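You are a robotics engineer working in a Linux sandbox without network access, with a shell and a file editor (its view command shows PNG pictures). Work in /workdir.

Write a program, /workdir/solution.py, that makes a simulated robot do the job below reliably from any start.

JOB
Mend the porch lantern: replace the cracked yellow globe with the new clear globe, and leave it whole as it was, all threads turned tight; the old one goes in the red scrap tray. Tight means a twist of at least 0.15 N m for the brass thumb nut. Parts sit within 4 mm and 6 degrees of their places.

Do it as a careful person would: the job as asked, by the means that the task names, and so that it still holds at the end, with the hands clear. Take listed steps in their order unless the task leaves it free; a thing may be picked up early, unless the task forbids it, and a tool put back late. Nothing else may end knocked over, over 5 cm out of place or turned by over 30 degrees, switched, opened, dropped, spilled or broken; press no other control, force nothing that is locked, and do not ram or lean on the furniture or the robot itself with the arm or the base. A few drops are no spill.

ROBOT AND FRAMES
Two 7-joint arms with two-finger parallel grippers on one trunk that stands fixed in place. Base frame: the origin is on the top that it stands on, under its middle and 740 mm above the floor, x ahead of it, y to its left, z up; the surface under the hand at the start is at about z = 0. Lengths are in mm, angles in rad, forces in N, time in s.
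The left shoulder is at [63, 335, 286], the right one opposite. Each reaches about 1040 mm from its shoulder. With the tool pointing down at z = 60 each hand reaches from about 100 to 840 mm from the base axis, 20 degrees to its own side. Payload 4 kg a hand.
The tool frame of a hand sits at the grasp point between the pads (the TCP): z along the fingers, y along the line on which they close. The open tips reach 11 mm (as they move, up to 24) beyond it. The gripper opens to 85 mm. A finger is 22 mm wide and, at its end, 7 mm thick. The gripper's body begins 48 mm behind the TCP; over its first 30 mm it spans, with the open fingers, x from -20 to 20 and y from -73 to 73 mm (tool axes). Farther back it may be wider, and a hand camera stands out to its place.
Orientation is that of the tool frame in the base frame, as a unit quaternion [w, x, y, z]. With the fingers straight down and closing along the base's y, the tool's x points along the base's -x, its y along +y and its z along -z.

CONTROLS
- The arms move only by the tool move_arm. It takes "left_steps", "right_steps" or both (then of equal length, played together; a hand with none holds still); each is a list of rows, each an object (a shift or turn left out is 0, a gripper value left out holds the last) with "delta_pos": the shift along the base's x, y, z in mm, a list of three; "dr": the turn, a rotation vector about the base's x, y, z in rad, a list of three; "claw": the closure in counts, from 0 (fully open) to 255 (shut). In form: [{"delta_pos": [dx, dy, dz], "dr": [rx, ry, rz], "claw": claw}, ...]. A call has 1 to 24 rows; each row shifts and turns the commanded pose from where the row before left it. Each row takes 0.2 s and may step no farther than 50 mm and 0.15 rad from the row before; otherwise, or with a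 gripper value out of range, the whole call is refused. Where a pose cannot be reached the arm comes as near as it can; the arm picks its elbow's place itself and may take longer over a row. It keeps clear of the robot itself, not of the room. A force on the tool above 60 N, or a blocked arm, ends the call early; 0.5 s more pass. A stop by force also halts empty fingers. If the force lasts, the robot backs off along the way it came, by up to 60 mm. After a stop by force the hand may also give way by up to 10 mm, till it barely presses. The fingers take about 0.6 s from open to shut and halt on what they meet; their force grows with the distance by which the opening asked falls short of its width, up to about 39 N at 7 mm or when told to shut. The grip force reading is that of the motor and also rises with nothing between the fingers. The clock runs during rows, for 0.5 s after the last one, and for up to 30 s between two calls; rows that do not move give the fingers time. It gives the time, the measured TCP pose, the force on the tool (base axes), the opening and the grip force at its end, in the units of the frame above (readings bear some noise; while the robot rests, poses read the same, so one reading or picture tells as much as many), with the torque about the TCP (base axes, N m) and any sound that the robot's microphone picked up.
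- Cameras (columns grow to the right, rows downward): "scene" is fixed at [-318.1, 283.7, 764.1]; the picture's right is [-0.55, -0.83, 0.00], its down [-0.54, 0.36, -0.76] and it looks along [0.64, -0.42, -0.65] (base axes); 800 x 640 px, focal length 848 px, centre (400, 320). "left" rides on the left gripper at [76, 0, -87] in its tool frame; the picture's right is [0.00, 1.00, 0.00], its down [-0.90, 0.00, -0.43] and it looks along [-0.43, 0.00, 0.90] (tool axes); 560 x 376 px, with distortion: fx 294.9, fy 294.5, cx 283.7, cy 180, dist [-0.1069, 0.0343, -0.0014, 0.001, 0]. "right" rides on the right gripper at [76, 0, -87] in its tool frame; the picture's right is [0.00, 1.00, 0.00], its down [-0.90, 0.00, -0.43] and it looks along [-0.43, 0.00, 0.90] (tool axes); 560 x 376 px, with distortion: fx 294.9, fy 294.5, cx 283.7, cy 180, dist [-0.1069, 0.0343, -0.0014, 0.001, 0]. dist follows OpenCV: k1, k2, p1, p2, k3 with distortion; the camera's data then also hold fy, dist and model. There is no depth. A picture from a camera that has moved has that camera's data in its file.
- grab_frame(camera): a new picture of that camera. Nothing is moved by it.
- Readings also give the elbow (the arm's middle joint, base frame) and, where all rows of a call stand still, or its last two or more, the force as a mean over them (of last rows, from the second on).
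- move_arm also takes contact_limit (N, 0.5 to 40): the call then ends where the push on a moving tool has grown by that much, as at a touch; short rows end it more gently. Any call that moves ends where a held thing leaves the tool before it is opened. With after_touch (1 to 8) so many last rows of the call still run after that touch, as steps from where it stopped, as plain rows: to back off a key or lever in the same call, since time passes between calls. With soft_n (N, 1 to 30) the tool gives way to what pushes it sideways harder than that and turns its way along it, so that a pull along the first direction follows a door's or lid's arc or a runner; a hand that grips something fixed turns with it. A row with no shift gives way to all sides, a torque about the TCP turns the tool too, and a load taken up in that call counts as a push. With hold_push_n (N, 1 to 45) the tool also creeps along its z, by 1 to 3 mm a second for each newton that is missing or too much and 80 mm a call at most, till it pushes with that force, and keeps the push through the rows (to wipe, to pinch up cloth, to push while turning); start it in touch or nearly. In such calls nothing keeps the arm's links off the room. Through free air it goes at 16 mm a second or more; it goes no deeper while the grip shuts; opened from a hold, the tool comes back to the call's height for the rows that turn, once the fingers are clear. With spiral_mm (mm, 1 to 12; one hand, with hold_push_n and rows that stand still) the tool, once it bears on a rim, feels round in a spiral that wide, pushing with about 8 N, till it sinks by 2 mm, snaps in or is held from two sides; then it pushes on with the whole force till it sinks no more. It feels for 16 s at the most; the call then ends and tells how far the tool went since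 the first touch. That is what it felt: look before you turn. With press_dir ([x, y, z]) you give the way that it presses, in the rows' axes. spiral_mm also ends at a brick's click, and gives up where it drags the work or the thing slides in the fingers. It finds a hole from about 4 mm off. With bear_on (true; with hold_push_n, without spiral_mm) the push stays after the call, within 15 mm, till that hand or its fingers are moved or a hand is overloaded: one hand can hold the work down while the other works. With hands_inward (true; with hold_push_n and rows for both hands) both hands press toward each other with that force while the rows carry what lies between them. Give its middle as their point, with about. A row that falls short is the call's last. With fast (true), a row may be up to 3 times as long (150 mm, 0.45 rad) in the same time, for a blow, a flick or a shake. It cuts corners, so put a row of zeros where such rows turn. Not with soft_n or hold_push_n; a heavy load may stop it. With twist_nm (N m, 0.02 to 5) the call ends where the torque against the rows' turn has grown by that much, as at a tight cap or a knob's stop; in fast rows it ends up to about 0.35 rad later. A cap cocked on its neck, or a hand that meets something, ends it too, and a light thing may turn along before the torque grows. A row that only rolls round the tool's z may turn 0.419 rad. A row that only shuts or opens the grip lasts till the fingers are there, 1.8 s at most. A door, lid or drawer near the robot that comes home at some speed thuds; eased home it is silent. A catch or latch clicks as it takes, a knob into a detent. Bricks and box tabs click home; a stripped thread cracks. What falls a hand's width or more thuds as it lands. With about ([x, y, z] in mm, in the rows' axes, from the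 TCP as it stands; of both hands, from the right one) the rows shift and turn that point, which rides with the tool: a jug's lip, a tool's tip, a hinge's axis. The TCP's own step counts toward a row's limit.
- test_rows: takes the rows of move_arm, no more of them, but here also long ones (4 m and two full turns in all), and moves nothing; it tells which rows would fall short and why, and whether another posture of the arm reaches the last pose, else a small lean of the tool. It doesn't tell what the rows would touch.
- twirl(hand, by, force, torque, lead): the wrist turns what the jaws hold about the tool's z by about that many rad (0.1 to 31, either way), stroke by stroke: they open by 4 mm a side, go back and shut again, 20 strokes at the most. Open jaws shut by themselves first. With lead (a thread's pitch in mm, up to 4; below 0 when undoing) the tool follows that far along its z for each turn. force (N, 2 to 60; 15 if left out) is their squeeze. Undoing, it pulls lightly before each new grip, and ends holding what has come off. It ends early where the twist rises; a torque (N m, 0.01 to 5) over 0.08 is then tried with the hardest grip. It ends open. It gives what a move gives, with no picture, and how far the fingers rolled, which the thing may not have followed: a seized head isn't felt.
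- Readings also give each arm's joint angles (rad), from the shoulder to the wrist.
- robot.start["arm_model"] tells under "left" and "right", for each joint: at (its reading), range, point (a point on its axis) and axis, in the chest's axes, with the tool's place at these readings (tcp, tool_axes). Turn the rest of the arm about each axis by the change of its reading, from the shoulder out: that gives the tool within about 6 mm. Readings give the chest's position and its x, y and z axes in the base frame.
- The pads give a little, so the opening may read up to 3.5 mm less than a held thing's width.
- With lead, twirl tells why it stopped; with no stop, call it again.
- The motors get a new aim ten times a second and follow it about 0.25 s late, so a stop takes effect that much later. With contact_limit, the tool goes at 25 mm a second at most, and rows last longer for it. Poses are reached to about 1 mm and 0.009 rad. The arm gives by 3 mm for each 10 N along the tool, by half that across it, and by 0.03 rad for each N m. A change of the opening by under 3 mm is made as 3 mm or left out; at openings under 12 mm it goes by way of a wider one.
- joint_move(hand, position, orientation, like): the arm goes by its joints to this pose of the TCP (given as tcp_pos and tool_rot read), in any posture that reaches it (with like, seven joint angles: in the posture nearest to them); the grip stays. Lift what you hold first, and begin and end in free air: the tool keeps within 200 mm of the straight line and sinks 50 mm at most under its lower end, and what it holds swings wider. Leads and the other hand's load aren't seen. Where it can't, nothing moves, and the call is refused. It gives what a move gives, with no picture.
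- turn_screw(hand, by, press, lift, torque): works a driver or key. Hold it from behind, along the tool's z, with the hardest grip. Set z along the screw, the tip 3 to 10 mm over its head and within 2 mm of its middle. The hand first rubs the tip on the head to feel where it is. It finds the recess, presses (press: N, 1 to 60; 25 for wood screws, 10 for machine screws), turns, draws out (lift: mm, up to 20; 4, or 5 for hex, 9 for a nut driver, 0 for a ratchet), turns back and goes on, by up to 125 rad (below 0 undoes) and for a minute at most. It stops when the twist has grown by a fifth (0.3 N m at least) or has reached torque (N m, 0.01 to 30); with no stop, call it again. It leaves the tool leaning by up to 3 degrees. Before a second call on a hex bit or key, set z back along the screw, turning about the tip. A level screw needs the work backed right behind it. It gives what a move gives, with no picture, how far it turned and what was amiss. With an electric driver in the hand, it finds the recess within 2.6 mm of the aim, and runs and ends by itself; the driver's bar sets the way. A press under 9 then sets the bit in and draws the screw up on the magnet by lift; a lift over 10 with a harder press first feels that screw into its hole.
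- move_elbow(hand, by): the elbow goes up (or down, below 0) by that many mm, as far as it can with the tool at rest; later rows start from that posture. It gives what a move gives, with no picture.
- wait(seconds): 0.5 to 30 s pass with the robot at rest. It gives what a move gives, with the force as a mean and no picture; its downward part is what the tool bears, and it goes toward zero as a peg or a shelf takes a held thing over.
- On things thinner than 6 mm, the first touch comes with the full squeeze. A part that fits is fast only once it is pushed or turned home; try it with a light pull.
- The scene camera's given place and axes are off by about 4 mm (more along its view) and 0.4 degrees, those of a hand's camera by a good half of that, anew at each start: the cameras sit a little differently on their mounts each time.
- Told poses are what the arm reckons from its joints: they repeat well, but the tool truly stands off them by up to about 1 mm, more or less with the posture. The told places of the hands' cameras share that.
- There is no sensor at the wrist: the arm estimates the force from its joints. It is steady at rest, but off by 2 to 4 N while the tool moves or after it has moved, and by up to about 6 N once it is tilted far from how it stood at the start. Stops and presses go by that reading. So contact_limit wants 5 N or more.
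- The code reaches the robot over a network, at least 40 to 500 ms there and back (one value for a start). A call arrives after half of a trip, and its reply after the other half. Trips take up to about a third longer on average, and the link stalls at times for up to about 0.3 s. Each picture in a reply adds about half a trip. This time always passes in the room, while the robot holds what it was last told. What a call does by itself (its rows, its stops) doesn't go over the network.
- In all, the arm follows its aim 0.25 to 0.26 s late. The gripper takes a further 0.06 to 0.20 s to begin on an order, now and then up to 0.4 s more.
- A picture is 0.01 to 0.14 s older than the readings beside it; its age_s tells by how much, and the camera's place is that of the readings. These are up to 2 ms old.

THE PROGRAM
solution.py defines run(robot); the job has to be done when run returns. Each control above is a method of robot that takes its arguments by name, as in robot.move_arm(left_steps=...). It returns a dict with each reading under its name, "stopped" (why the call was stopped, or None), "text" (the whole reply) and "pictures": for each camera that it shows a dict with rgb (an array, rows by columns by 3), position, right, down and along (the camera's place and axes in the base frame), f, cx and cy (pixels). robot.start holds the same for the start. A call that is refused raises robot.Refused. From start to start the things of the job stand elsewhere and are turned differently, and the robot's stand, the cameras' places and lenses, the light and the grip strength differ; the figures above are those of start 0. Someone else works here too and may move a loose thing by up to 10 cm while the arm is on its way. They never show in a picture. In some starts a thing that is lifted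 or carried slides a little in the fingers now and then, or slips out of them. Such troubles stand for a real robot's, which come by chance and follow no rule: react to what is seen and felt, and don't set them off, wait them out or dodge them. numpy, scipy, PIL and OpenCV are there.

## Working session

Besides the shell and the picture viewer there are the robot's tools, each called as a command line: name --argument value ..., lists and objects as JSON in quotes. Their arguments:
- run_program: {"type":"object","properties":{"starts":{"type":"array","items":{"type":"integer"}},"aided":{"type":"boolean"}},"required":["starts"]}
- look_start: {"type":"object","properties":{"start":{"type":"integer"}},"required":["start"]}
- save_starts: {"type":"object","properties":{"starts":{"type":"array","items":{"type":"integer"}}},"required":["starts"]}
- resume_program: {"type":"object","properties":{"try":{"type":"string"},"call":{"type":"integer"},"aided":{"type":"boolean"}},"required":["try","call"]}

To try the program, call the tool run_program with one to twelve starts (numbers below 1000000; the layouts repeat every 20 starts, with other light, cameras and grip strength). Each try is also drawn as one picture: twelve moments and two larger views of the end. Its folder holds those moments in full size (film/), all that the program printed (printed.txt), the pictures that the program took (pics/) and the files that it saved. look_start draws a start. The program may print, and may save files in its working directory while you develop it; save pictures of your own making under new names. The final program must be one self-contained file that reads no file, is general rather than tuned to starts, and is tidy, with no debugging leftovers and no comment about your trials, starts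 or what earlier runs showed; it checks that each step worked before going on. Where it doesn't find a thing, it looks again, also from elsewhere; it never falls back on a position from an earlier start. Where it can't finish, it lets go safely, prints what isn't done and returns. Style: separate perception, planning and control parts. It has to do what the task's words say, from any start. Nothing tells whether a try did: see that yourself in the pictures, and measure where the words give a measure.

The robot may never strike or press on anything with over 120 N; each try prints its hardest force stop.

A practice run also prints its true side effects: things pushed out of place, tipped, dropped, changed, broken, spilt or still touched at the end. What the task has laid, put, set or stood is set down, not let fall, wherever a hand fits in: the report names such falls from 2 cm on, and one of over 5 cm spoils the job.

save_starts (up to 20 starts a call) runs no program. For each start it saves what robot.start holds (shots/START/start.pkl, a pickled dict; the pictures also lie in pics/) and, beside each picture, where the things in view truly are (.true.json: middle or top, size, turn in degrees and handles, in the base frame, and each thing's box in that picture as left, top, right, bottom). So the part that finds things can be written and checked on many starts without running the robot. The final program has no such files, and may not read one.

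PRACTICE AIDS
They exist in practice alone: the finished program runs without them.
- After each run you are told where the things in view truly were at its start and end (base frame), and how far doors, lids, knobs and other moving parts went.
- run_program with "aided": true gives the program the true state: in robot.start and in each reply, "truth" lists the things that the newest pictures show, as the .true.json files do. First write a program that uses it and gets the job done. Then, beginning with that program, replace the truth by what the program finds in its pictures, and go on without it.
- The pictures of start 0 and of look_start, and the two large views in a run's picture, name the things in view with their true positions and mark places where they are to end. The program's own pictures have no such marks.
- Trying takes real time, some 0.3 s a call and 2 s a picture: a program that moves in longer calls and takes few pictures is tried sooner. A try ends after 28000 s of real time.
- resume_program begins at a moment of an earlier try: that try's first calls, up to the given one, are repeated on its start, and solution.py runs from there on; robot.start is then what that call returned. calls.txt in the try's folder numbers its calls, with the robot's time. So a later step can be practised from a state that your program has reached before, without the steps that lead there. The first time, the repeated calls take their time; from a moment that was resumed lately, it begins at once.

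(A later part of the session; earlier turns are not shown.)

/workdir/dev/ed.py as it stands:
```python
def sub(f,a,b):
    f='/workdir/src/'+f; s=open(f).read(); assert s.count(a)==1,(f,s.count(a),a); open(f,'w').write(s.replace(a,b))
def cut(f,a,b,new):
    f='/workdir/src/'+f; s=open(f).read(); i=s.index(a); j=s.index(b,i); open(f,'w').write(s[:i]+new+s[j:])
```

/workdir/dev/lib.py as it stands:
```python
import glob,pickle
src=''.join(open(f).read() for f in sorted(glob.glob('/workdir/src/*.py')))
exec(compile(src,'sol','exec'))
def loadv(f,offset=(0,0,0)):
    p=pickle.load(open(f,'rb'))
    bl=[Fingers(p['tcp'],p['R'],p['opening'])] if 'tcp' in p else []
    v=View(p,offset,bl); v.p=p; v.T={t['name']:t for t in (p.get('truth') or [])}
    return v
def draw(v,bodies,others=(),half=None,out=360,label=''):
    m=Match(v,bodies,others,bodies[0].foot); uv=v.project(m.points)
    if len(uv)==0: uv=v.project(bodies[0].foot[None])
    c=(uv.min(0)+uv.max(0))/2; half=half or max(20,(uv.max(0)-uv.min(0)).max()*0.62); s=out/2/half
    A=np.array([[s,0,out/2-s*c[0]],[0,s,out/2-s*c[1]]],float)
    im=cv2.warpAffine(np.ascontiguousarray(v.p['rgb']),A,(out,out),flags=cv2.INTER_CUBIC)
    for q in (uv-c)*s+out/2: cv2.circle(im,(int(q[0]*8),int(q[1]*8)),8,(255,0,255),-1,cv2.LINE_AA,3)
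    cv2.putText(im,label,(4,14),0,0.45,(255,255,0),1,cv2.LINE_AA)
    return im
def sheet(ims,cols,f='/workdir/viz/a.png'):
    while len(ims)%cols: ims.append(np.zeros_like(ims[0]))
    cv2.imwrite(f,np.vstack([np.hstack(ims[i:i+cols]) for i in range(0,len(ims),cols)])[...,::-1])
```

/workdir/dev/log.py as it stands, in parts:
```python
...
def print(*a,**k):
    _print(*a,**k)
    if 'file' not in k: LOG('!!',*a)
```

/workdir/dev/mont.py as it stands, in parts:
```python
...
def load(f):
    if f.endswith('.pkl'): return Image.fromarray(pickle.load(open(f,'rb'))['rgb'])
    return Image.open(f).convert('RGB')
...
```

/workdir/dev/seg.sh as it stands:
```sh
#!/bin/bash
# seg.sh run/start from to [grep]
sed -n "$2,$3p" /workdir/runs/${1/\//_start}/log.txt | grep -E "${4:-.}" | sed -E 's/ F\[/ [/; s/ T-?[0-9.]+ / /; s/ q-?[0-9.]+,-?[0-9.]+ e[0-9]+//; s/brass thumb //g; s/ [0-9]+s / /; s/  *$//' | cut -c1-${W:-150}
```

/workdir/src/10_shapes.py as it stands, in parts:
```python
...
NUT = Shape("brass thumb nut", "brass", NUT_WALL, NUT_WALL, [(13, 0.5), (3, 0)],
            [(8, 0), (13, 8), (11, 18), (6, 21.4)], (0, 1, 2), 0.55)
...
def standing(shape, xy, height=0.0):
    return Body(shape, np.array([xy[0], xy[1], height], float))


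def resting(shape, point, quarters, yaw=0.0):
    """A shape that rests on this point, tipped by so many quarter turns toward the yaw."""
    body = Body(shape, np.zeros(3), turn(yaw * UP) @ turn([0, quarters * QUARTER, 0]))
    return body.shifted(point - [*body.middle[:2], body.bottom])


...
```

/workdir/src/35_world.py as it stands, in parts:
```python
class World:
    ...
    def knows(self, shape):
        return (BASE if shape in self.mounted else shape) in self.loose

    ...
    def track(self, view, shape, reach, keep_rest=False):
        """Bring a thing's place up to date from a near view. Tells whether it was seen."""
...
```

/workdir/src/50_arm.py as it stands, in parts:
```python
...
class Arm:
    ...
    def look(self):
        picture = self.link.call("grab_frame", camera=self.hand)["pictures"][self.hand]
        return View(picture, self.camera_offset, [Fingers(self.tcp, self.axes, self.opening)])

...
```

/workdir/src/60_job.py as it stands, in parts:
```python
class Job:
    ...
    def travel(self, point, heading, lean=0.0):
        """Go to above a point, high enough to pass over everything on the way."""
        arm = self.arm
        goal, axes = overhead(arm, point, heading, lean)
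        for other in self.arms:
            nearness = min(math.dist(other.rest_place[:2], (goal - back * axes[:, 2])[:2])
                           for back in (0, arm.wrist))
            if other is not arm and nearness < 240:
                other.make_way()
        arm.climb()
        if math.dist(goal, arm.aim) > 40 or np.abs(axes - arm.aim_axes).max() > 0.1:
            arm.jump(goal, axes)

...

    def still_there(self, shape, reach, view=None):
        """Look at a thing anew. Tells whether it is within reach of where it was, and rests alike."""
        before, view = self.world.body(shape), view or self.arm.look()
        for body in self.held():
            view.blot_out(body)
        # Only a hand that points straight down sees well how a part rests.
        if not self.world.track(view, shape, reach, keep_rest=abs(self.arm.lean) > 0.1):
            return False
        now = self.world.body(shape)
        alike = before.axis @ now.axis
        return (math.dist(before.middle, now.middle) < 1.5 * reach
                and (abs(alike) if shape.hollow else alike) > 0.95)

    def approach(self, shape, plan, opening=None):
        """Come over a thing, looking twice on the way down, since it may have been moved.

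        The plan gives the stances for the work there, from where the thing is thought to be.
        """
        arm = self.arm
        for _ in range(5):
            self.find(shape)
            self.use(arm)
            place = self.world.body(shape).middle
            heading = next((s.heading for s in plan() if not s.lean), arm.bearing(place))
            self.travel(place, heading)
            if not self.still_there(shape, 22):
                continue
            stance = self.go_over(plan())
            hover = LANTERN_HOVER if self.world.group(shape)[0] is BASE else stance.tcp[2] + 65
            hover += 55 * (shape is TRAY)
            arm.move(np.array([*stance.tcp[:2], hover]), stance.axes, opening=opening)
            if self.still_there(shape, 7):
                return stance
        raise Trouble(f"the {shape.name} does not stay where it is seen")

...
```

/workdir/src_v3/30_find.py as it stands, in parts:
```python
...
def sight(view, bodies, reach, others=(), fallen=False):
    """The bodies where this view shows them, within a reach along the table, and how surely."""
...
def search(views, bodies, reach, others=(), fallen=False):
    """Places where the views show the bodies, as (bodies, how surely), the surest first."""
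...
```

resume_program --try "013_start61" --call 77 --aided true

```text
start 61: the program ran to its end; ended at 316 s after 48 calls; force stops 0; side effects: none; picture: runs/015_start61/film.png
truly, at the start (base frame, mm): lantern base middle [189.0, -52.0, 91.0], turned -74.0 degrees; clear globe middle [312.0, 24.0, 38.0], turned 178.0 degrees; lantern hood middle [188.0, -49.0, 161.0], turned -74.0 degrees; brass thumb nut middle [188.0, -49.0, 184.0], turned -74.0 degrees; cracked yellow globe middle [188.0, -49.0, 110.0], turned -74.0 degrees; scrap top [290.0, 155.0, 4.0], turned -90.0 degrees; lantern leaflet middle [564.0, 45.0, 133.0], turned -96.0 degrees; red scrap tray middle [290.0, 155.0, 15.0], turned -90.0 degrees
truly, at the end (base frame, mm): lantern base middle [189.0, -53.0, 91.0], turned -74.0 degrees; clear globe middle [312.0, 24.0, 38.0], turned 178.0 degrees; lantern reflector middle [408.0, -231.0, 10.0], turned -60.0 degrees; lantern hood middle [348.0, 329.0, 13.0], turned 2.0 degrees; brass thumb nut middle [307.0, -190.0, 11.0], turned -113.0 degrees; cracked yellow globe middle [187.0, -50.0, 110.0], turned -74.0 degrees; scrap top [290.0, 155.0, 4.0], turned -90.0 degrees
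```

```bash
cd /workdir; dev/seg.sh 015/61 1 42
```

```text
#1 Pl base[189,-53,91]/-74/0 new[312,24,38]/178/0 hood[192,-40,167]/-69/31 nut[307,-190,11]/-113/0 old[187,-50,110]/-74/0 tray[290,155,15]/-90/0
  ONROD hood True 4.2 0.67
#3 lm [187.2,-50.0,356.0] h-1.25 [1,2,-4] o64.0/0
#4 Pl
  see lantern [187.2,-49.6,0.0] 0.66
#5 lj [197.4,-29.2,354.8] h-2.07 t30 [1,1,-1] o64.0/0
  STANCE [197.1,-29.7,184.0] h4.21 l0.54 c4.5
#7 lm [197.4,-30.1,249.4] h-2.07 t30 [-0,3,-1] o64.0/0
#8 Pl refl[187,-50,151]/-73/0
  see lantern [187.3,-50.5,0.0] 0.70
#9 lm [197.1,-30.4,233.7] h-2.07 t30 [-1,4,1] o64.0/0
#10 lm [197.7,-30.4,184.1] h-2.07 t30 [-1,2,-2] o64.0/0 co=6.0
#11 lm [197.7,-30.3,184.1] h-2.07 t30 [-1,1,-2] o42.3/41
  HOLD [0.4,0.0,35.4] lean -0.00
#12 lm [197.0,-30.7,234.9] h-2.07 t30 [-1,4,-4] o42.3/41
#14 lm [196.6,-30.7,355.4] h-2.07 t30 [0,4,-2] o42.3/41
#15 lj [347.4,329.7,354.6] h-0.75 [2,1,-1] o42.3/41
  STANCE [347.1,329.7,35.4] h-0.75 l-0.00 c0.1
#17 Pl hood[348,329,334]/2/1
  FOLLOW True [0.7,-0.0,32.9] tilt 0 [0.7, 0.67]
#18 lm [346.7,329.5,56.9] h-0.75 [-0,1,1] o42.3/40
#19 lm [346.3,329.4,33.2] h-0.75 [-0,1,-1] o42.3/41 co=6.0 r4 TOUCH
#20 lm [346.8,329.4,33.4] h-0.75 [-0,2,-0] o64.8/0
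#21 lm [347.2,329.7,45.8] h-0.75 [-1,3,-2] o64.8/0
#22 lm [347.1,329.6,98.5] h-0.75 [1,2,-1] o64.8/0
#23 Pl hood[348,329,13]/2/0
  see hood [347.1,328.9,0.0] 0.68
== DONE hood None real 996
#25 lm [346.5,329.4,354.8] h-0.75 [-0,3,1] o64.8/0
#26 lj [187.1,-50.7,355.1] h-2.25 [1,3,-2] o64.8/0
#27 Pl
  see lantern [186.1,-51.0,0.0] 0.67
  STANCE [186.1,-51.0,174.0] h-2.25 l0.00 c1.8
#29 lm [186.5,-50.4,249.5] h-2.25 [0,1,-0] o45.5/0
#30 Pl
  see lantern [187.1,-50.6,0.0] 0.71
#31 lm [187.4,-50.6,214.2] h-2.25 [-1,3,0] o45.5/0
#32 lm [187.5,-50.8,173.6] h-2.25 [-0,3,-1] o45.5/0 co=6.0
#33 lm [187.0,-50.8,174.9] h-2.25 [0,3,-2] o25.9/40
  HOLD [-0.3,-0.0,33.9] lean 0.00
#34 lm [187.2,-50.7,233.4] h-2.25 [2,4,-1] o25.9/41
#36 lm [187.5,-50.5,355.0] h-2.25 [-1,3,-0] o25.9/41
```

resume_program --try "013_start77" --call 186 --aided true

```text
start 77: the program ran to its end; ended at 500 s after 30 calls; force stops 0; side effects: none; picture: runs/016_start77/film.png
truly, at the start (base frame, mm): lantern base middle [234.0, 26.0, 91.0], turned -101.0 degrees; clear globe middle [88.0, -193.0, 38.0], turned -59.0 degrees; lantern hood middle [235.0, 29.0, 161.0], turned -101.0 degrees; brass thumb nut middle [235.0, 29.0, 184.0], turned -101.0 degrees; cracked yellow globe middle [235.0, 29.0, 110.0], turned -101.0 degrees; scrap top [240.0, 205.0, 4.0], turned -90.0 degrees; lantern leaflet middle [422.0, 177.0, 133.0], turned -89.0 degrees; red scrap tray middle [240.0, 205.0, 15.0], turned -90.0 degrees
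truly, at the end (base frame, mm): lantern base middle [234.0, 26.0, 91.0], turned -101.0 degrees; clear globe middle [235.0, 30.0, 110.0], turned -178.0 degrees; lantern reflector middle [333.0, -391.0, 10.0], turned -177.0 degrees; lantern hood middle [333.0, -251.0, 13.0], turned -147.0 degrees; brass thumb nut middle [293.0, -150.0, 11.0], turned 109.0 degrees; cracked yellow globe middle [239.0, 201.0, 42.0], turned 64.0 degrees; scrap top [240.0, 205.0, 4.0], turned -90.0 degrees
```

resume_program --try "014_start79" --call 285 --aided true

```text
start 79: the program ran to its end; ended at 1739 s after 198 calls; force stops 0; side effects: none; picture: runs/017_start79/film.png
truly, at the start (base frame, mm): lantern base middle [154.0, -14.0, 91.0], turned -100.0 degrees; clear globe middle [323.0, -86.0, 38.0], turned 60.0 degrees; lantern hood middle [155.0, -11.0, 161.0], turned -100.0 degrees; brass thumb nut middle [155.0, -11.0, 184.0], turned -100.0 degrees; scrap top [290.0, 155.0, 4.0], turned -90.0 degrees; red scrap tray middle [290.0, 155.0, 15.0], turned -90.0 degrees; lantern leaflet middle [500.0, -129.0, 133.0], turned -88.0 degrees
truly, at the end (base frame, mm): lantern base middle [154.0, -15.0, 91.0], turned -100.0 degrees; clear globe middle [154.0, -12.0, 110.0], turned -54.0 degrees; lantern hood middle [154.0, -12.0, 161.0], turned 39.0 degrees; brass thumb nut middle [368.0, 95.0, 11.0], turned 16.0 degrees; cracked yellow globe middle [290.0, 155.0, 42.0], turned 1.0 degrees; scrap top [289.0, 155.0, 4.0], turned -90.0 degrees
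Trying again: the brass thumb nut does not stay where it is seen.
Trying again: the brass thumb nut is nowhere to be seen.
Trying again: the brass thumb nut is nowhere to be seen.
Trying again: the brass thumb nut is nowhere to be seen.
Traceback (most recent call last):
  File "solution.py", line 1760, in run
    for st in STEPS[c['step']:c.get('last',c['step']+1)]: j.bring(*st[1:])
                                                          ~~~~~~~^^^^^^^^^
  File "solution.py", line 1713, in g
    r=f(self,*a,**k); show(self,r,*a); return r
  File "solution.py", line 1637, in bring
    raise Trouble(f"the {part.name} could not be brought to its place")
<run_path>.Trouble: the brass thumb nut could not be brought to its place
```

```bash
cd /workdir; dev/seg.sh 016/77 1 22; echo; dev/seg.sh 017/79 1 75 "see|search|!!|STANCE|P[lr] ."
```

```text
#1 Pl base[234,26,91]/-101/0 new[113,-241,38]/-60/0 refl[333,-391,10]/-177/0 hood[333,-251,13]/-147/0 nut[293,-150,11]/109/0 old[239,201,42]/64/0 tray
  see clear globe [67.3,-206.9,0.0] 0.14
  search clear globe [('[112.0,-241.0]', 0, 0.71), ('[42.0,-307.0]', 0, 0.44), ('[-56.0,-202.0]', 0, 0.13)]
#3 lm [87.0,-192.7,353.9] h1.23 [1,-2,-0] o76.4/0
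#4 lj [109.3,-210.6,354.9] h-1.48 [1,-1,-0] o76.4/0
#5 Pl
  see clear globe [112.9,-240.3,0.0] 0.82
#6 lj [115.4,-236.2,355.0] h1.02 t14 [0,-1,-0] o76.4/0
  STANCE [115.5,-236.1,72.1] h1.02 l-0.25 c20.0
#8 lm [115.8,-236.2,137.2] h1.02 t14 [1,-2,1] o76.4/0
#9 Pl
  see clear globe [112.6,-240.9,0.0] 0.71
#10 lm [114.9,-236.9,107.4] h1.02 t14 [0,-1,-1] o76.4/0
#11 lm [114.9,-236.7,71.6] h1.02 t14 [1,-1,-0] o76.4/0 co=6.0
#12 lm [115.3,-236.9,71.3] h1.02 t14 [1,-1,-1] o56.1/20
  HOLD [12.7,-0.0,70.3] lean -0.25
#13 lm [115.4,-236.9,100.8] h1.02 t14 [-0,-2,-1] o56.1/22
#15 lm [115.1,-236.3,354.8] h1.02 t14 [0,-1,-1] o56.1/20
#16 lj [236.7,25.6,354.8] h-1.04 t14 [-0,-1,-0] o56.1/21
  STANCE [237.1,25.1,143.3] h-1.04 l-0.25 c2.3
#18 lm [237.2,25.0,271.3] h-1.04 t14 [-0,-1,1] o56.1/20
#19 Pl new[235,29,237]/-178/0

#4 Pl base[154,-15,91]/-100/0 new[154,-12,110]/-54/0 hood[154,-12,161]/39/0 nut[368,95,11]/16/180 tray[289,155,15]/-90/0 old[290,155,42]/1/0
  see nut [367.1,94.0,-0.5] 0.90
  STANCE [361.3,94.1,29.5] h-3.16 l-0.25 c25.9
  see nut [362.9,93.6,-0.5] 0.33
  search nut [('[363.0,94.0]', 0, 0.33), ('[333.0,220.0]', 0, 0.0)]
  search nut [('[368.0,93.0]', 0, 0.72), ('[472.0,-261.0]', 0, 0.45), ('[-300.0,-44.0]', 0, 0.22)]
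  see nut [366.9,93.6,-0.5] 0.89
  STANCE [361.1,93.7,29.5] h-3.16 l-0.25 c25.9
  see nut [361.9,93.5,-0.5] 0.33
  search nut [('[361.0,94.0]', 0, 0.33), ('[341.0,196.0]', 0, 0.0)]
  search nut [('[368.0,93.0]', 0, 0.72), ('[473.0,-261.0]', 0, 0.38), ('[-341.0,-79.0]', 0, 0.23)]
  see nut [366.8,93.7,-0.5] 0.89
  STANCE [361.0,93.8,29.5] h-3.16 l-0.25 c25.9
  see nut [360.7,93.8,-0.5] 0.35
  search nut [('[361.0,93.0]', 0, 0.34), ('[341.0,196.0]', 0, 0.0)]
  search nut [('[368.0,93.0]', 0, 0.72), ('[472.0,-261.0]', 0, 0.45), ('[-371.0,-113.0]', 0, 0.26)]
  see nut [478.1,-237.3,-0.5] 0.17
  search nut []
  search nut [('[368.0,93.0]', 0, 0.73), ('[451.0,-365.0]', 0, 0.21), ('[-341.0,-81.0]', 0, 0.21)]
  search nut [('[367.0,93.0]', 0, 0.4), ('[272.0,224.0]', 0, 0.0), ('[105.0,-42.0]', 0, 0.0)]
  search nut [('[367.0,94.0]', 0, 0.89), ('[258.0,170.0]', 0, 0.25), ('[434.0,-1.0]', 0, 0.24)]
  see nut [366.9,94.0,-0.5] 0.89
  STANCE [361.0,94.1,29.5] h-3.16 l-0.25 c25.9
  see nut [362.8,93.6,-0.5] 0.33
  search nut [('[363.0,94.0]', 0, 0.33), ('[341.0,196.0]', 0, 0.0)]
```

```bash
cd /workdir && cat > /tmp/e5.py <<'EOF'
exec(open('/workdir/dev/ed.py').read())
sub('60_job.py','def still_there(self, shape, reach, view=None):','def still_there(self, shape, reach, view=None, keep_rest=False):')
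sub('60_job.py','''        # Only a hand that points straight down sees well how a part rests.
        if not self.world.track(view, shape, reach, keep_rest=abs(self.arm.lean) > 0.1):
''','''        if not self.world.track(view, shape, reach, keep_rest):
''')
sub('60_job.py','''        arm = self.arm
        for _ in range(5):
''','''        arm, seen_near = self.arm, False
        for _ in range(5):
''')
sub('60_job.py','''            if self.still_there(shape, 7):
                return stance
''','''            # A leaning hand sees less well how a part rests, so it overrules no earlier look.
            if self.still_there(shape, 7, keep_rest=seen_near and abs(stance.lean) > 0.1):
                return stance
            seen_near = self.world.knows(shape)
''')
sub('60_job.py','''            if not self.still_there(shape, 22):
                continue
''','''            if not self.still_there(shape, 22):
                seen_near = False
                continue
''')
EOF
python3 /tmp/e5.py; python3 dev/chk.py | grep -v "unused local"; cat > dev/t25.py <<'EOF'
exec(open('/workdir/dev/lib.py').read())
for f in sorted(glob.glob('/workdir/runs/017_start79/p0[01]*.pkl'))[:2]+['/workdir/runs/013_start63/p350.pkl']:
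    p=pickle.load(open(f,'rb')); v=loadv(f,p['offset'])
    xy=(368,94) if '79' in f else (311,86)
    for q in (0,2):
        b,s=sight(v,[resting(NUT,np.array([*xy,0.]),q)],7); print(f[-22:],q,np.round(b[0].middle),round(s,2))
    b,s=sight(v,[standing(NUT,xy)],7,fallen=True); print('  all',b[0].quarters,round(s,2))
EOF
python3 dev/t25.py
```

```text
1674 lines
s/017_start79/p004.pkl 0 [364.  88.  10.] 0.39
s/017_start79/p004.pkl 2 [367.  94.  11.] 0.9
  all 0 0.9
s/017_start79/p008.pkl 0 [363.  93.  10.] 0.3
s/017_start79/p008.pkl 2 [367.  95.  11.] 0.67
  all 2 0.67
s/013_start63/p350.pkl 0 [309.  76.  10.] 0.68
s/013_start63/p350.pkl 2 [308.  81.  11.] 0.53
  all 0 0.68
```

```bash
cd /workdir && cat src/*.py > solution.py && rm -rf src_v4 && cp -r src src_v4 && python3 -c "
import solution" && grep -n "truth\|open(\|pickle\|LOG" solution.py; md5sum solution.py
```

```text
75dd7cb3122b04846858e5af836b6089  solution.py
```

run_program --starts '[100,101,102,103,104,105,106,107,108,109,110,111]'

```text
start 100: the program ran to its end; ended at 656 s after 279 calls; force stops 0; side effects: none; picture: runs/018_start100/film.png
truly, at the start (base frame, mm): lantern base middle [292.0, -40.0, 91.0], turned -109.0 degrees; clear globe middle [248.0, -177.0, 38.0], turned 119.0 degrees; lantern hood middle [293.0, -37.0, 161.0], turned -109.0 degrees; brass thumb nut middle [293.0, -38.0, 184.0], turned -109.0 degrees; cracked yellow globe middle [293.0, -38.0, 110.0], turned -109.0 degrees; scrap top [290.0, 155.0, 4.0], turned -90.0 degrees; lantern leaflet middle [545.0, -124.0, 133.0], turned -73.0 degrees; red scrap tray middle [290.0, 155.0, 15.0], turned -90.0 degrees
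truly, at the end (base frame, mm): lantern base middle [294.0, -42.0, 91.0], turned -109.0 degrees; clear globe middle [295.0, -38.0, 110.0], turned 79.0 degrees; lantern hood middle [295.0, -38.0, 160.0], turned -102.0 degrees; brass thumb nut middle [295.0, -39.0, 184.0], turned 167.0 degrees; cracked yellow globe middle [290.0, 154.0, 42.0], turned 26.0 degrees; scrap top [290.0, 155.0, 4.0], turned -90.0 degrees
Trying again: the left hand was stopped (stopped in row 4 (left hand): the held thing left the tool; the commanded pose is now the measured one).
The lantern is mended.

start 101: the program ran to its end; ended at 614 s after 269 calls; force stops 0; side effects: none; picture: runs/018_start101/film.png
truly, at the start (base frame, mm): lantern base middle [189.0, -52.0, 91.0], turned -74.0 degrees; clear globe middle [312.0, 24.0, 38.0], turned 178.0 degrees; lantern hood middle [188.0, -49.0, 161.0], turned -74.0 degrees; brass thumb nut middle [188.0, -49.0, 184.0], turned -74.0 degrees; cracked yellow globe middle [188.0, -49.0, 110.0], turned -74.0 degrees; scrap top [290.0, 155.0, 4.0], turned -90.0 degrees; lantern leaflet middle [564.0, 45.0, 133.0], turned -96.0 degrees; red scrap tray middle [290.0, 155.0, 15.0], turned -90.0 degrees
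truly, at the end (base frame, mm): lantern base middle [190.0, -52.0, 91.0], turned -73.0 degrees; clear globe middle [189.0, -50.0, 110.0], turned 179.0 degrees; lantern hood middle [189.0, -49.0, 160.0], turned -61.0 degrees; brass thumb nut middle [189.0, -49.0, 184.0], turned -153.0 degrees; cracked yellow globe middle [291.0, 155.0, 42.0], turned -39.0 degrees; scrap top [290.0, 155.0, 4.0], turned -90.0 degrees
The lantern is mended.

start 102: the program ran to its end; ended at 624 s after 274 calls; force stops 0; side effects: none; picture: runs/018_start102/film.png
truly, at the start (base frame, mm): lantern base middle [259.0, -42.0, 91.0], turned -116.0 degrees; clear globe middle [193.0, -197.0, 38.0], turned 62.0 degrees; lantern hood middle [260.0, -39.0, 161.0], turned -116.0 degrees; brass thumb nut middle [260.0, -39.0, 184.0], turned -116.0 degrees; cracked yellow globe middle [260.0, -39.0, 110.0], turned -116.0 degrees; scrap top [290.0, 155.0, 4.0], turned -90.0 degrees; lantern leaflet middle [592.0, 4.0, 133.0], turned -88.0 degrees; red scrap tray middle [290.0, 155.0, 15.0], turned -90.0 degrees
truly, at the end (base frame, mm): lantern base middle [260.0, -42.0, 91.0], turned -116.0 degrees; clear globe middle [262.0, -40.0, 110.0], turned 61.0 degrees; lantern hood middle [262.0, -40.0, 160.0], turned -172.0 degrees; brass thumb nut middle [262.0, -39.0, 184.0], turned -158.0 degrees; cracked yellow globe middle [291.0, 156.0, 42.0], turned -20.0 degrees; scrap top [290.0, 155.0, 4.0], turned -90.0 degrees
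The lantern is mended.

start 103: the program ran to its end; ended at 616 s after 273 calls; force stops 0; side effects: none; picture: runs/018_start103/film.png
truly, at the start (base frame, mm): lantern base middle [261.0, -42.0, 91.0], turned 94.0 degrees; clear globe middle [128.0, 125.0, 38.0], turned 21.0 degrees; lantern hood middle [261.0, -45.0, 161.0], turned 94.0 degrees; brass thumb nut middle [261.0, -45.0, 184.0], turned 94.0 degrees; scrap top [68.0, -140.0, 4.0], turned 97.0 degrees
truly, at the end (base frame, mm): lantern base middle [261.0, -43.0, 91.0], turned 95.0 degrees; clear globe middle [263.0, -46.0, 110.0], turned -24.0 degrees; lantern hood middle [262.0, -47.0, 161.0], turned 139.0 degrees; brass thumb nut middle [262.0, -46.0, 184.0], turned -15.0 degrees; cracked yellow globe middle [68.0, -140.0, 42.0], turned 109.0 degrees; scrap top [68.0, -140.0, 4.0], turned 97.0 degrees
The lantern is mended.

start 104: the program ran to its end; ended at 689 s after 355 calls; force stops 0; side effects: none; picture: runs/018_start104/film.png
truly, at the start (base frame, mm): lantern base middle [289.0, -114.0, 91.0], turned -124.0 degrees; clear globe middle [32.0, -92.0, 38.0], turned 1.0 degrees; lantern hood middle [291.0, -111.0, 161.0], turned -124.0 degrees; brass thumb nut middle [291.0, -111.0, 184.0], turned -124.0 degrees; cracked yellow globe middle [291.0, -111.0, 110.0], turned -124.0 degrees; scrap top [240.0, 105.0, 4.0], turned -90.0 degrees; lantern leaflet middle [563.0, -28.0, 133.0], turned -91.0 degrees; red scrap tray middle [240.0, 105.0, 15.0], turned -90.0 degrees
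truly, at the end (base frame, mm): lantern base middle [289.0, -114.0, 91.0], turned -123.0 degrees; clear globe middle [38.0, -92.0, 38.0], turned 1.0 degrees; lantern reflector middle [391.0, 229.0, 10.0], turned -106.0 degrees; lantern hood middle [349.0, -410.0, 13.0], turned -179.0 degrees; brass thumb nut middle [352.0, -293.0, 11.0], turned 79.0 degrees; cracked yellow globe middle [239.0, 102.0, 42.0], turned -100.0 degrees; scrap top [240.0, 105.0, 4.0], turned -90.0 degrees
Trying again: the reflector is not seen where it was put.
Trying again: the left hand was stopped (stopped in row 3 (left hand): the held thing left the tool; the commanded pose is now the measured one).
Also, the clear globe did not meet the surface where it should.
Trying again: the clear globe does not go over the rod.
Also, the clear globe did not meet the surface where it should.
Trying again: the clear globe does not go over the rod.
Also, the clear globe did not meet the surface where it should.
Trying again: the clear globe did not meet the surface where it should.
Also, the clear globe did not meet the surface where it should.
Trying again: the clear globe did not meet the surface where it should.
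Also, the clear globe did not meet the surface where it should.
Trying again: the clear globe did not meet the surface where it should.
Also, the clear globe did not meet the surface where it should.
Trying again: the clear globe did not meet the surface where it should.
Also, the clear globe did not meet the surface where it should.
Trying again: the clear globe did not meet the surface where it should.
Also, the clear globe did not meet the surface where it should.
Trying again: the clear globe did not meet the surface where it should.
Also, the clear globe did not meet the surface where it should.
Trying again: the clear globe did not meet the surface where it should.
Also, the clear globe did not meet the surface where it should.
Trying again: the clear globe did not meet the surface where it should.
Also, the clear globe did not meet the surface where it should.
Trying again: the clear globe did not meet the surface where it should.
Also, the clear globe did not meet the surface where it should.
Stopped: the clear globe could not be brought to its place. Not done: put on the clear globe; put the reflector back; put the hood back; screw the thumb nut tight.
While standing down, the clear globe did not meet the surface where it should.

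start 105: the program ran to its end; ended at 705 s after 261 calls; force stops 0; side effects: none; picture: runs/018_start105/film.png
truly, at the start (base frame, mm): lantern base middle [318.0, -113.0, 91.0], turned -79.0 degrees; clear globe middle [147.0, -64.0, 38.0], turned 69.0 degrees; lantern hood middle [317.0, -110.0, 161.0], turned -79.0 degrees; brass thumb nut middle [317.0, -110.0, 184.0], turned -79.0 degrees; scrap top [290.0, 155.0, 4.0], turned -90.0 degrees; lantern leaflet middle [574.0, -19.0, 133.0], turned -95.0 degrees; red scrap tray middle [290.0, 155.0, 15.0], turned -90.0 degrees
truly, at the end (base frame, mm): lantern base middle [319.0, -110.0, 91.0], turned -77.0 degrees; clear globe middle [319.0, -107.0, 110.0], turned 83.0 degrees; lantern hood middle [318.0, -106.0, 160.0], turned -16.0 degrees; brass thumb nut middle [318.0, -107.0, 184.0], turned 123.0 degrees; cracked yellow globe middle [290.0, 155.0, 42.0], turned -81.0 degrees; scrap top [290.0, 155.0, 4.0], turned -90.0 degrees
The lantern is mended.

start 106: the program ran to its end; ended at 702 s after 274 calls; force stops 0; side effects: none; picture: runs/018_start106/film.png
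truly, at the start (base frame, mm): lantern base middle [331.0, 40.0, 91.0], turned -114.0 degrees; clear globe middle [254.0, -126.0, 38.0], turned -81.0 degrees; lantern hood middle [332.0, 43.0, 161.0], turned -114.0 degrees; brass thumb nut middle [332.0, 43.0, 184.0], turned -114.0 degrees; cracked yellow globe middle [332.0, 43.0, 110.0], turned -114.0 degrees; scrap top [290.0, 255.0, 4.0], turned -90.0 degrees; lantern leaflet middle [575.0, 54.0, 133.0], turned -91.0 degrees; red scrap tray middle [290.0, 255.0, 15.0], turned -90.0 degrees
truly, at the end (base frame, mm): lantern base middle [331.0, 38.0, 91.0], turned -114.0 degrees; clear globe middle [333.0, 41.0, 110.0], turned 54.0 degrees; lantern hood middle [333.0, 41.0, 160.0], turned 9.0 degrees; brass thumb nut middle [332.0, 40.0, 184.0], turned 174.0 degrees; cracked yellow globe middle [289.0, 253.0, 42.0], turned 147.0 degrees; scrap top [290.0, 255.0, 4.0], turned -90.0 degrees
The lantern is mended.

start 107: the program ran to its end; ended at 628 s after 275 calls; force stops 0; side effects: none; picture: runs/018_start107/film.png
truly, at the start (base frame, mm): lantern base middle [341.0, -177.0, 91.0], turned -102.0 degrees; clear globe middle [215.0, -245.0, 38.0], turned 61.0 degrees; lantern hood middle [342.0, -174.0, 161.0], turned -102.0 degrees; brass thumb nut middle [342.0, -174.0, 184.0], turned -102.0 degrees; cracked yellow globe middle [342.0, -174.0, 110.0], turned -102.0 degrees; scrap top [290.0, 55.0, 4.0], turned -90.0 degrees; lantern leaflet middle [563.0, -107.0, 133.0], turned -93.0 degrees
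truly, at the end (base frame, mm): lantern base middle [342.0, -178.0, 91.0], turned -101.0 degrees; clear globe middle [343.0, -175.0, 110.0], turned -25.0 degrees; lantern reflector middle [343.0, -175.0, 151.0], turned 39.0 degrees; lantern hood middle [343.0, -175.0, 160.0], turned 27.0 degrees; brass thumb nut middle [343.0, -175.0, 184.0], turned 166.0 degrees; cracked yellow globe middle [290.0, 52.0, 42.0], turned 175.0 degrees; scrap top [290.0, 55.0, 4.0], turned -90.0 degrees
The lantern is mended.

start 108: the program ran to its end; ended at 623 s after 257 calls; force stops 0; side effects: none; picture: runs/018_start108/film.png
truly, at the start (base frame, mm): lantern base middle [372.0, -41.0, 91.0], turned -122.0 degrees; clear globe middle [181.0, -29.0, 38.0], turned -54.0 degrees; lantern hood middle [374.0, -39.0, 161.0], turned -122.0 degrees; brass thumb nut middle [373.0, -39.0, 184.0], turned -122.0 degrees; cracked yellow globe middle [374.0, -39.0, 110.0], turned -122.0 degrees; scrap top [290.0, 155.0, 4.0], turned -90.0 degrees; lantern leaflet middle [613.0, -47.0, 133.0], turned -93.0 degrees; red scrap tray middle [290.0, 155.0, 15.0], turned -90.0 degrees
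truly, at the end (base frame, mm): lantern base middle [373.0, -40.0, 91.0], turned -121.0 degrees; clear globe middle [374.0, -37.0, 110.0], turned 50.0 degrees; lantern hood middle [374.0, -38.0, 160.0], turned 36.0 degrees; brass thumb nut middle [374.0, -38.0, 184.0], turned 145.0 degrees; cracked yellow globe middle [291.0, 153.0, 42.0], turned 146.0 degrees; scrap top [290.0, 155.0, 4.0], turned -90.0 degrees
The lantern is mended.

start 109: the program ran to its end; ended at 1022 s after 436 calls; force stops 0; side effects: none; picture: runs/018_start109/film.png
truly, at the start (base frame, mm): lantern base middle [174.0, -66.0, 91.0], turned -98.0 degrees; clear globe middle [136.0, -197.0, 38.0], turned -179.0 degrees; lantern hood middle [175.0, -63.0, 161.0], turned -98.0 degrees; brass thumb nut middle [175.0, -63.0, 184.0], turned -98.0 degrees; cracked yellow globe middle [175.0, -63.0, 110.0], turned -98.0 degrees; scrap top [240.0, 105.0, 4.0], turned -90.0 degrees; lantern leaflet middle [491.0, -60.0, 133.0], turned -83.0 degrees; red scrap tray middle [240.0, 105.0, 15.0], turned -90.0 degrees
truly, at the end (base frame, mm): lantern base middle [174.0, -66.0, 91.0], turned -98.0 degrees; clear globe middle [103.0, -247.0, 38.0], turned -179.0 degrees; lantern reflector middle [396.0, 258.0, 10.0], turned -23.0 degrees; lantern hood middle [336.0, 399.0, 13.0], turned -10.0 degrees; brass thumb nut middle [295.0, -203.0, 11.0], turned -134.0 degrees; cracked yellow globe middle [242.0, 106.0, 42.0], turned -30.0 degrees; scrap top [240.0, 105.0, 4.0], turned -90.0 degrees
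Trying again: the left hand has no room there.
Trying again: the left hand has no room there.
Trying again: the left hand has no room there.
Trying again: the left hand has no room there.
Trying again: no hand gets at the clear globe.
Trying again: the right hand has no room there.
Trying again: no hand gets at the clear globe.
Trying again: the clear globe does not stay where it is seen.
Trying again: the clear globe does not stay where it is seen.
Trying again: the clear globe is nowhere to be seen.
Stopped: the clear globe could not be brought to its place. Not done: put on the clear globe; put the reflector back; put the hood back; screw the thumb nut tight.

start 110: the program ran to its end; ended at 618 s after 281 calls; force stops 0; side effects: none; picture: runs/018_start110/film.png
truly, at the start (base frame, mm): lantern base middle [270.0, -26.0, 91.0], turned -69.0 degrees; clear globe middle [136.0, -93.0, 38.0], turned -130.0 degrees; lantern hood middle [268.0, -23.0, 161.0], turned -69.0 degrees; brass thumb nut middle [268.0, -23.0, 184.0], turned -69.0 degrees; scrap top [290.0, 155.0, 4.0], turned -90.0 degrees; red scrap tray middle [290.0, 155.0, 15.0], turned -90.0 degrees
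truly, at the end (base frame, mm): lantern base middle [270.0, -28.0, 91.0], turned -69.0 degrees; clear globe middle [270.0, -26.0, 110.0], turned -124.0 degrees; lantern hood middle [270.0, -25.0, 160.0], turned -54.0 degrees; brass thumb nut middle [269.0, -25.0, 184.0], turned -149.0 degrees; cracked yellow globe middle [290.0, 155.0, 42.0], turned -75.0 degrees; scrap top [290.0, 155.0, 4.0], turned -90.0 degrees
The lantern is mended.

start 111: the program ran to its end; ended at 697 s after 298 calls; force stops 0; side effects: none; picture: runs/018_start111/film.png
truly, at the start (base frame, mm): lantern base middle [228.0, -73.0, 91.0], turned -82.0 degrees; clear globe middle [141.0, -193.0, 38.0], turned 9.0 degrees; lantern hood middle [227.0, -70.0, 161.0], turned -82.0 degrees; brass thumb nut middle [227.0, -70.0, 184.0], turned -82.0 degrees; cracked yellow globe middle [227.0, -70.0, 110.0], turned -82.0 degrees; scrap top [240.0, 155.0, 4.0], turned -90.0 degrees; lantern leaflet middle [550.0, -20.0, 133.0], turned -107.0 degrees
truly, at the end (base frame, mm): lantern base middle [228.0, -74.0, 91.0], turned -82.0 degrees; clear globe middle [227.0, -72.0, 110.0], turned 23.0 degrees; lantern hood middle [228.0, -71.0, 160.0], turned -120.0 degrees; brass thumb nut middle [227.0, -71.0, 184.0], turned 155.0 degrees; cracked yellow globe middle [240.0, 152.0, 42.0], turned -83.0 degrees; scrap top [240.0, 155.0, 4.0], turned -90.0 degrees
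Trying again: the right hand was stopped (stopped in row 1 (right hand): the held thing left the tool; the commanded pose is now the measured one).
The lantern is mended.
```

```bash
cd /workdir; ls runs/018_start104 runs/018_start104/pics | head -70 | tr '\n' ' '; echo; sed -n 175,215p runs/018_start104/calls.txt | tr '\n' ';'; echo; grep -h -B2 -A3 "left the tool" runs/0*/log.txt | grep -E "^#" | grep -E "o5[0-9]\." | cut -c1-170 | head -30
```

```text
runs/018_start104: calls.txt film film.png pics printed.txt solution.py  runs/018_start104/pics: 000_left.json 000_left.png 000_right.json 000_right.png 000_scene.json 000_scene.png 005_scene.json 005_scene.png 006_left.json 006_left.png 007_right.json 007_right.png 010_right.json 010_right.png 013_right.json 013_right.png 014_right.json 014_right.png 017_right.json 017_right.png 020_right.json 020_right.png 023_right.json 023_right.png 064_right.json 064_right.png 071_right.json 071_right.png 077_right.json 077_right.png 083_right.json 083_right.png 086_right.json 086_right.png 096_right.json 096_right.png 103_right.json 103_right.png 107_right.json 107_right.png 110_right.json 110_right.png 120_right.json 120_right.png 127_right.json 127_right.png 134_right.json 134_right.png 139_scene.json 139_scene.png 140_left.json 140_left.png 141_right.json 141_right.png 143_right.json 143_right.png 146_right.json 146_right.png 155_right.json 155_right.png 159_right.json 
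175 386.8 s move_arm;176 386.9 s grab_frame;177 388.1 s move_arm;178 392.9 s move_arm;179 394.4 s move_arm;180 397.2 s move_arm;181 398.1 s move_arm;182 398.2 s grab_frame;183 399.9 s move_arm;184 404.8 s move_arm;185 406.3 s move_arm;186 409.4 s move_arm;187 410.2 s move_arm;188 410.3 s grab_frame;189 411.8 s move_arm;190 416.8 s move_arm;191 418.3 s move_arm;192 421.3 s move_arm;193 423.2 s test_rows;194 424.3 s move_arm;195 427.7 s joint_move;196 427.8 s test_rows;197 428.0 s grab_frame;198 430.1 s move_arm;199 432.4 s move_arm;200 432.7 s test_rows;201 434.7 s move_arm;202 441.2 s joint_move;203 441.4 s test_rows;204 442.4 s move_arm;205 442.6 s grab_frame;206 444.3 s move_arm;207 449.2 s move_arm;208 450.7 s move_arm;209 453.8 s move_arm;210 454.6 s move_arm;211 454.8 s grab_frame;212 456.7 s move_arm;213 461.5 s move_arm;214 463.0 s move_arm;215 466.2 s move_arm;
#142 361s lm [214.7,-244.3,100.0] h-1.81 F[0,0,-1] T0.01 o54.0/16 q-0.0,0.5  
#143 363s lm [214.7,-244.3,320.6] h-1.81 F[1,0,0] T0.04 o50.8/0 q-0.0,0.5  heard: thud; r6 the held thing left the tool
#50 153s rm [281.6,146.0,217.0] h2.68 t50 F[3,-0,1] T0.14 o51.5/0 q-0.1,2.3 e548  heard: thud; r16 the held thing left the tool
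#51 155s rm [281.8,146.1,355.2] h2.67 t50 F[2,-1,0] T0.16 o51.5/0 q-0.1,2.0 e596  
#52 163s rj [280.1,-469.6,475.7] h-1.25 F[0,-1,0] T-0.04 o51.5/0 q0.0,-0.7 e703  
#112 276s rm [339.5,-171.7,142.1] h2.76 F[0,-0,1] T-0.16 o55.2/17 q-0.3,2.1 e687  
#113 279s rm [339.9,-171.6,270.3] h2.76 F[-0,-1,-2] T-0.21 o51.6/0 q-0.3,2.2 e704  heard: thud; r11 the held thing left the tool
#112 303s rm [292.9,-113.1,142.4] h1.26 F[-3,-2,0] T0.22 o54.0/19 q0.0,0.5 e691  
#113 305s rm [292.8,-113.6,222.7] h1.25 F[-3,1,-4] T-0.10 o50.4/0 q-0.0,0.5 e703  r8 the held thing left the tool
#196 470s rm [15.6,152.4,37.1] h-0.03 t27 F[0,-1,1] T0.04 o55.4/17 q-0.1,-0.9 e567  
#197 472s rm [14.9,152.2,64.4] h-0.03 t27 F[-1,2,-1] T-0.03 o51.2/0 q-0.1,-0.9 e584  r3 the held thing left the tool
```

View /workdir/runs/018_start104/film.png

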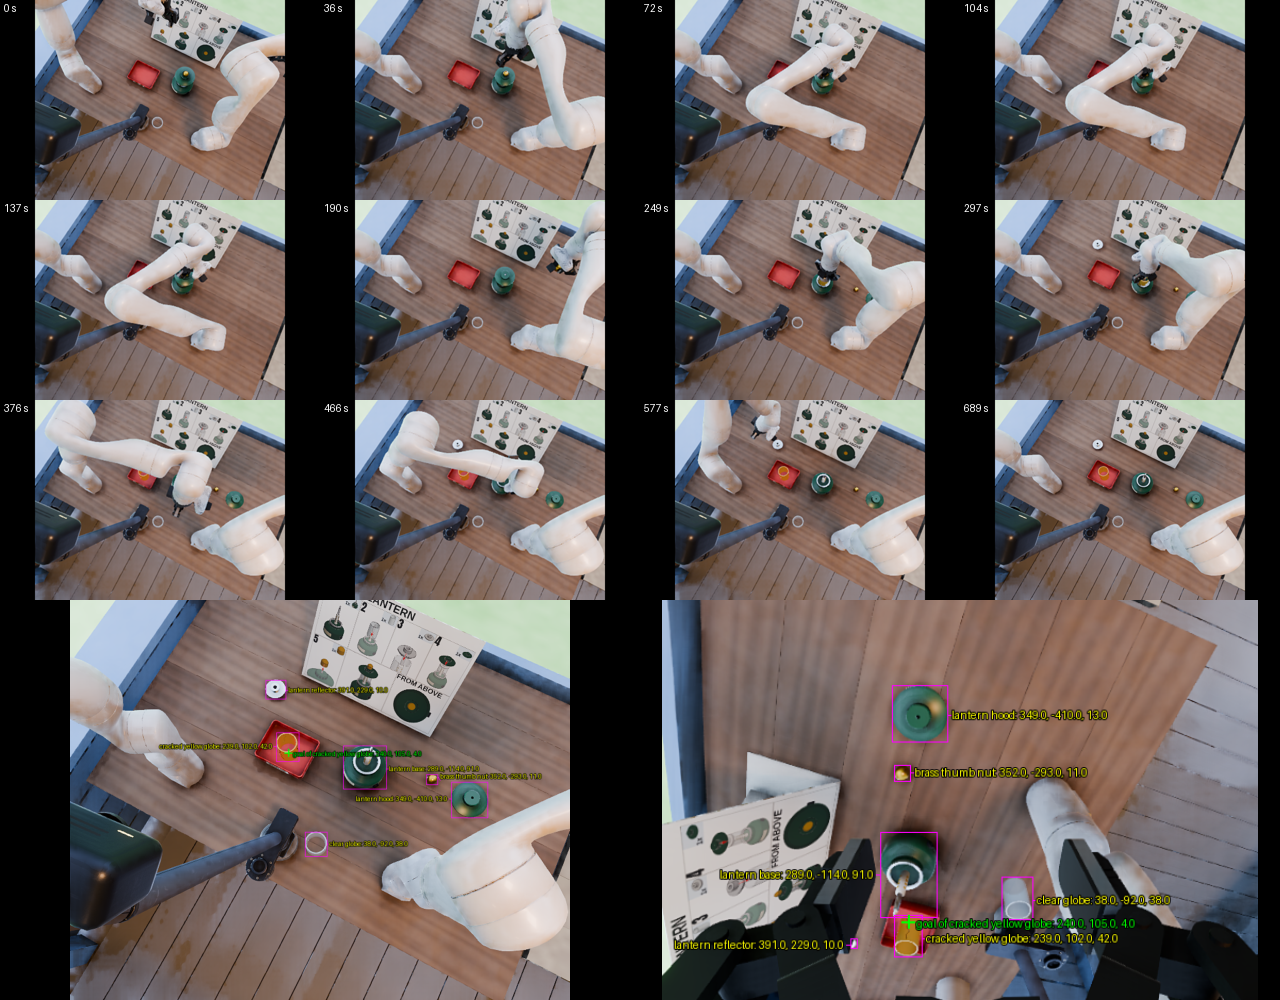

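```bash
cd /workdir && python3 - <<'EOF'
import glob,re,collections
held=[];empty=[]
for f in glob.glob('runs/01[0-7]*/log.txt'):
    state=None
    for l in open(f):
        m=re.search(r' o([\d.]+)/(-?\d+)',l)
        if m:
            o,F=float(m[1]),int(m[2])
            if 49<o<58: (held if F>2 else empty).append((o,F,f[5:16]))
import numpy as np
print(len(held),len(empty)); print(sorted(held,key=lambda x:x[1])[:12]); print(sorted(held)[:8]); print(collections.Counter(round(e[0]) for e in empty)); print(collections.Counter(e[1] for e in empty))
EOF
ls runs/018_start109/pics | grep png | tr '\n' ' '; sed -n 150,260p runs/018_start109/calls.txt | awk '{printf "%s:%s ",$1,substr($4,1,4)}'
```

```text
637 34
[(54.4, 16, '012_start19'), (54.4, 16, '012_start19'), (54.4, 16, '012_start15'), (54.4, 16, '012_start15'), (55.0, 16, '012_start1/'), (55.0, 16, '012_start1/'), (55.0, 16, '012_start1/'), (55.4, 16, '012_start1/'), (54.0, 16, '012_start12'), (54.0, 16, '012_start12'), (54.0, 16, '012_start12'), (55.8, 16, '010_start1/')]
[(54.0, 16, '012_start12'), (54.0, 16, '012_start12'), (54.0, 16, '012_start12'), (54.0, 16, '012_start47'), (54.0, 16, '012_start47'), (54.0, 16, '012_start47'), (54.0, 16, '012_start47'), (54.0, 16, '012_start47')]
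Counter({50: 27, 52: 5, 51: 2})
Counter({0: 34})
000_left.png 000_right.png 000_scene.png 005_scene.png 006_left.png 007_right.png 010_left.png 013_left.png 014_left.png 017_left.png 020_left.png 023_left.png 064_left.png 071_left.png 077_left.png 082_left.png 085_left.png 096_left.png 102_left.png 107_left.png 110_left.png 120_left.png 126_left.png 131_left.png 134_left.png 143_left.png 147_left.png 148_left.png 155_left.png 159_left.png 163_left.png 168_scene.png 169_left.png 170_right.png 183_left.png 195_left.png 206_scene.png 207_left.png 208_right.png 222_left.png 233_left.png 244_scene.png 245_left.png 246_right.png 251_left.png 255_scene.png 256_left.png 257_right.png 259_right.png 263_right.png 264_right.png 266_right.png 270_right.png 273_right.png 278_right.png 283_left.png 286_left.png 290_scene.png 291_left.png 292_right.png 294_left.png 298_left.png 302_scene.png 303_left.png 304_right.png 306_left.png 310_left.png 314_scene.png 315_left.png 316_right.png 318_left.png 322_left.png 326_scene.png 327_left.png 328_right.png 330_left.png 334_left.png 340_scene.png 341_left.png 342_right.png 344_left.png 348_left.png 352_scene.png 353_left.png 354_right.png 356_left.png 360_left.png 364_scene.png 365_left.png 366_right.png 368_left.png 372_left.png 376_scene.png 377_left.png 378_right.png 380_left.png 384_left.png 388_scene.png 389_left.png 390_right.png 392_left.png 396_left.png 402_scene.png 403_left.png 404_right.png 406_left.png 410_left.png 414_scene.png 415_left.png 416_right.png 418_left.png 422_left.png 426_scene.png 427_left.png 428_right.png 430_left.png 434_left.png 438_scene.png 439_left.png 440_right.png 442_left.png 446_left.png 450_scene.png 451_left.png 452_right.png 454_right.png 456_right.png 459_left.png 461_left.png 464_right.png 467_right.png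 470_left.png 472_left.png 150:move 151:grab 152:join 153:test 154:join 155:test 156:join 157:join 158:test 159:move 160:join 161:grab 162:join 163:test 164:join 165:test 166:join 167:test 168:move 169:join 170:join 171:grab 172:grab 173:grab 174:move 175:move 176:move 177:move 178:move 179:move 180:move 181:move 182:grab 183:join 184:test 185:join 186:test 187:join 188:join 189:test 190:move 191:join 192:grab 193:join 194:test 195:join 196:test 197:join 198:test 199:move 200:join 201:join 202:grab 203:grab 204:grab 205:move 206:join 207:move 208:grab 209:test 210:move 211:join 212:grab 213:grab 214:grab 215:join 216:grab 217:test 218:move 219:grab 220:grab 221:join 222:grab 223:test 224:move 225:join 226:grab 227:join 228:grab 229:move 230:move 231:join 232:move 233:grab 234:test 235:move 236:join 237:join 238:grab 239:test 240:move 241:grab 242:test 243:move 244:join 245:grab 246:grab 247:grab 248:join 249:grab 250:join 251:test 252:move 253:grab 254:test 255:move 256:join 257:grab 258:grab 259:grab 260:join 
```

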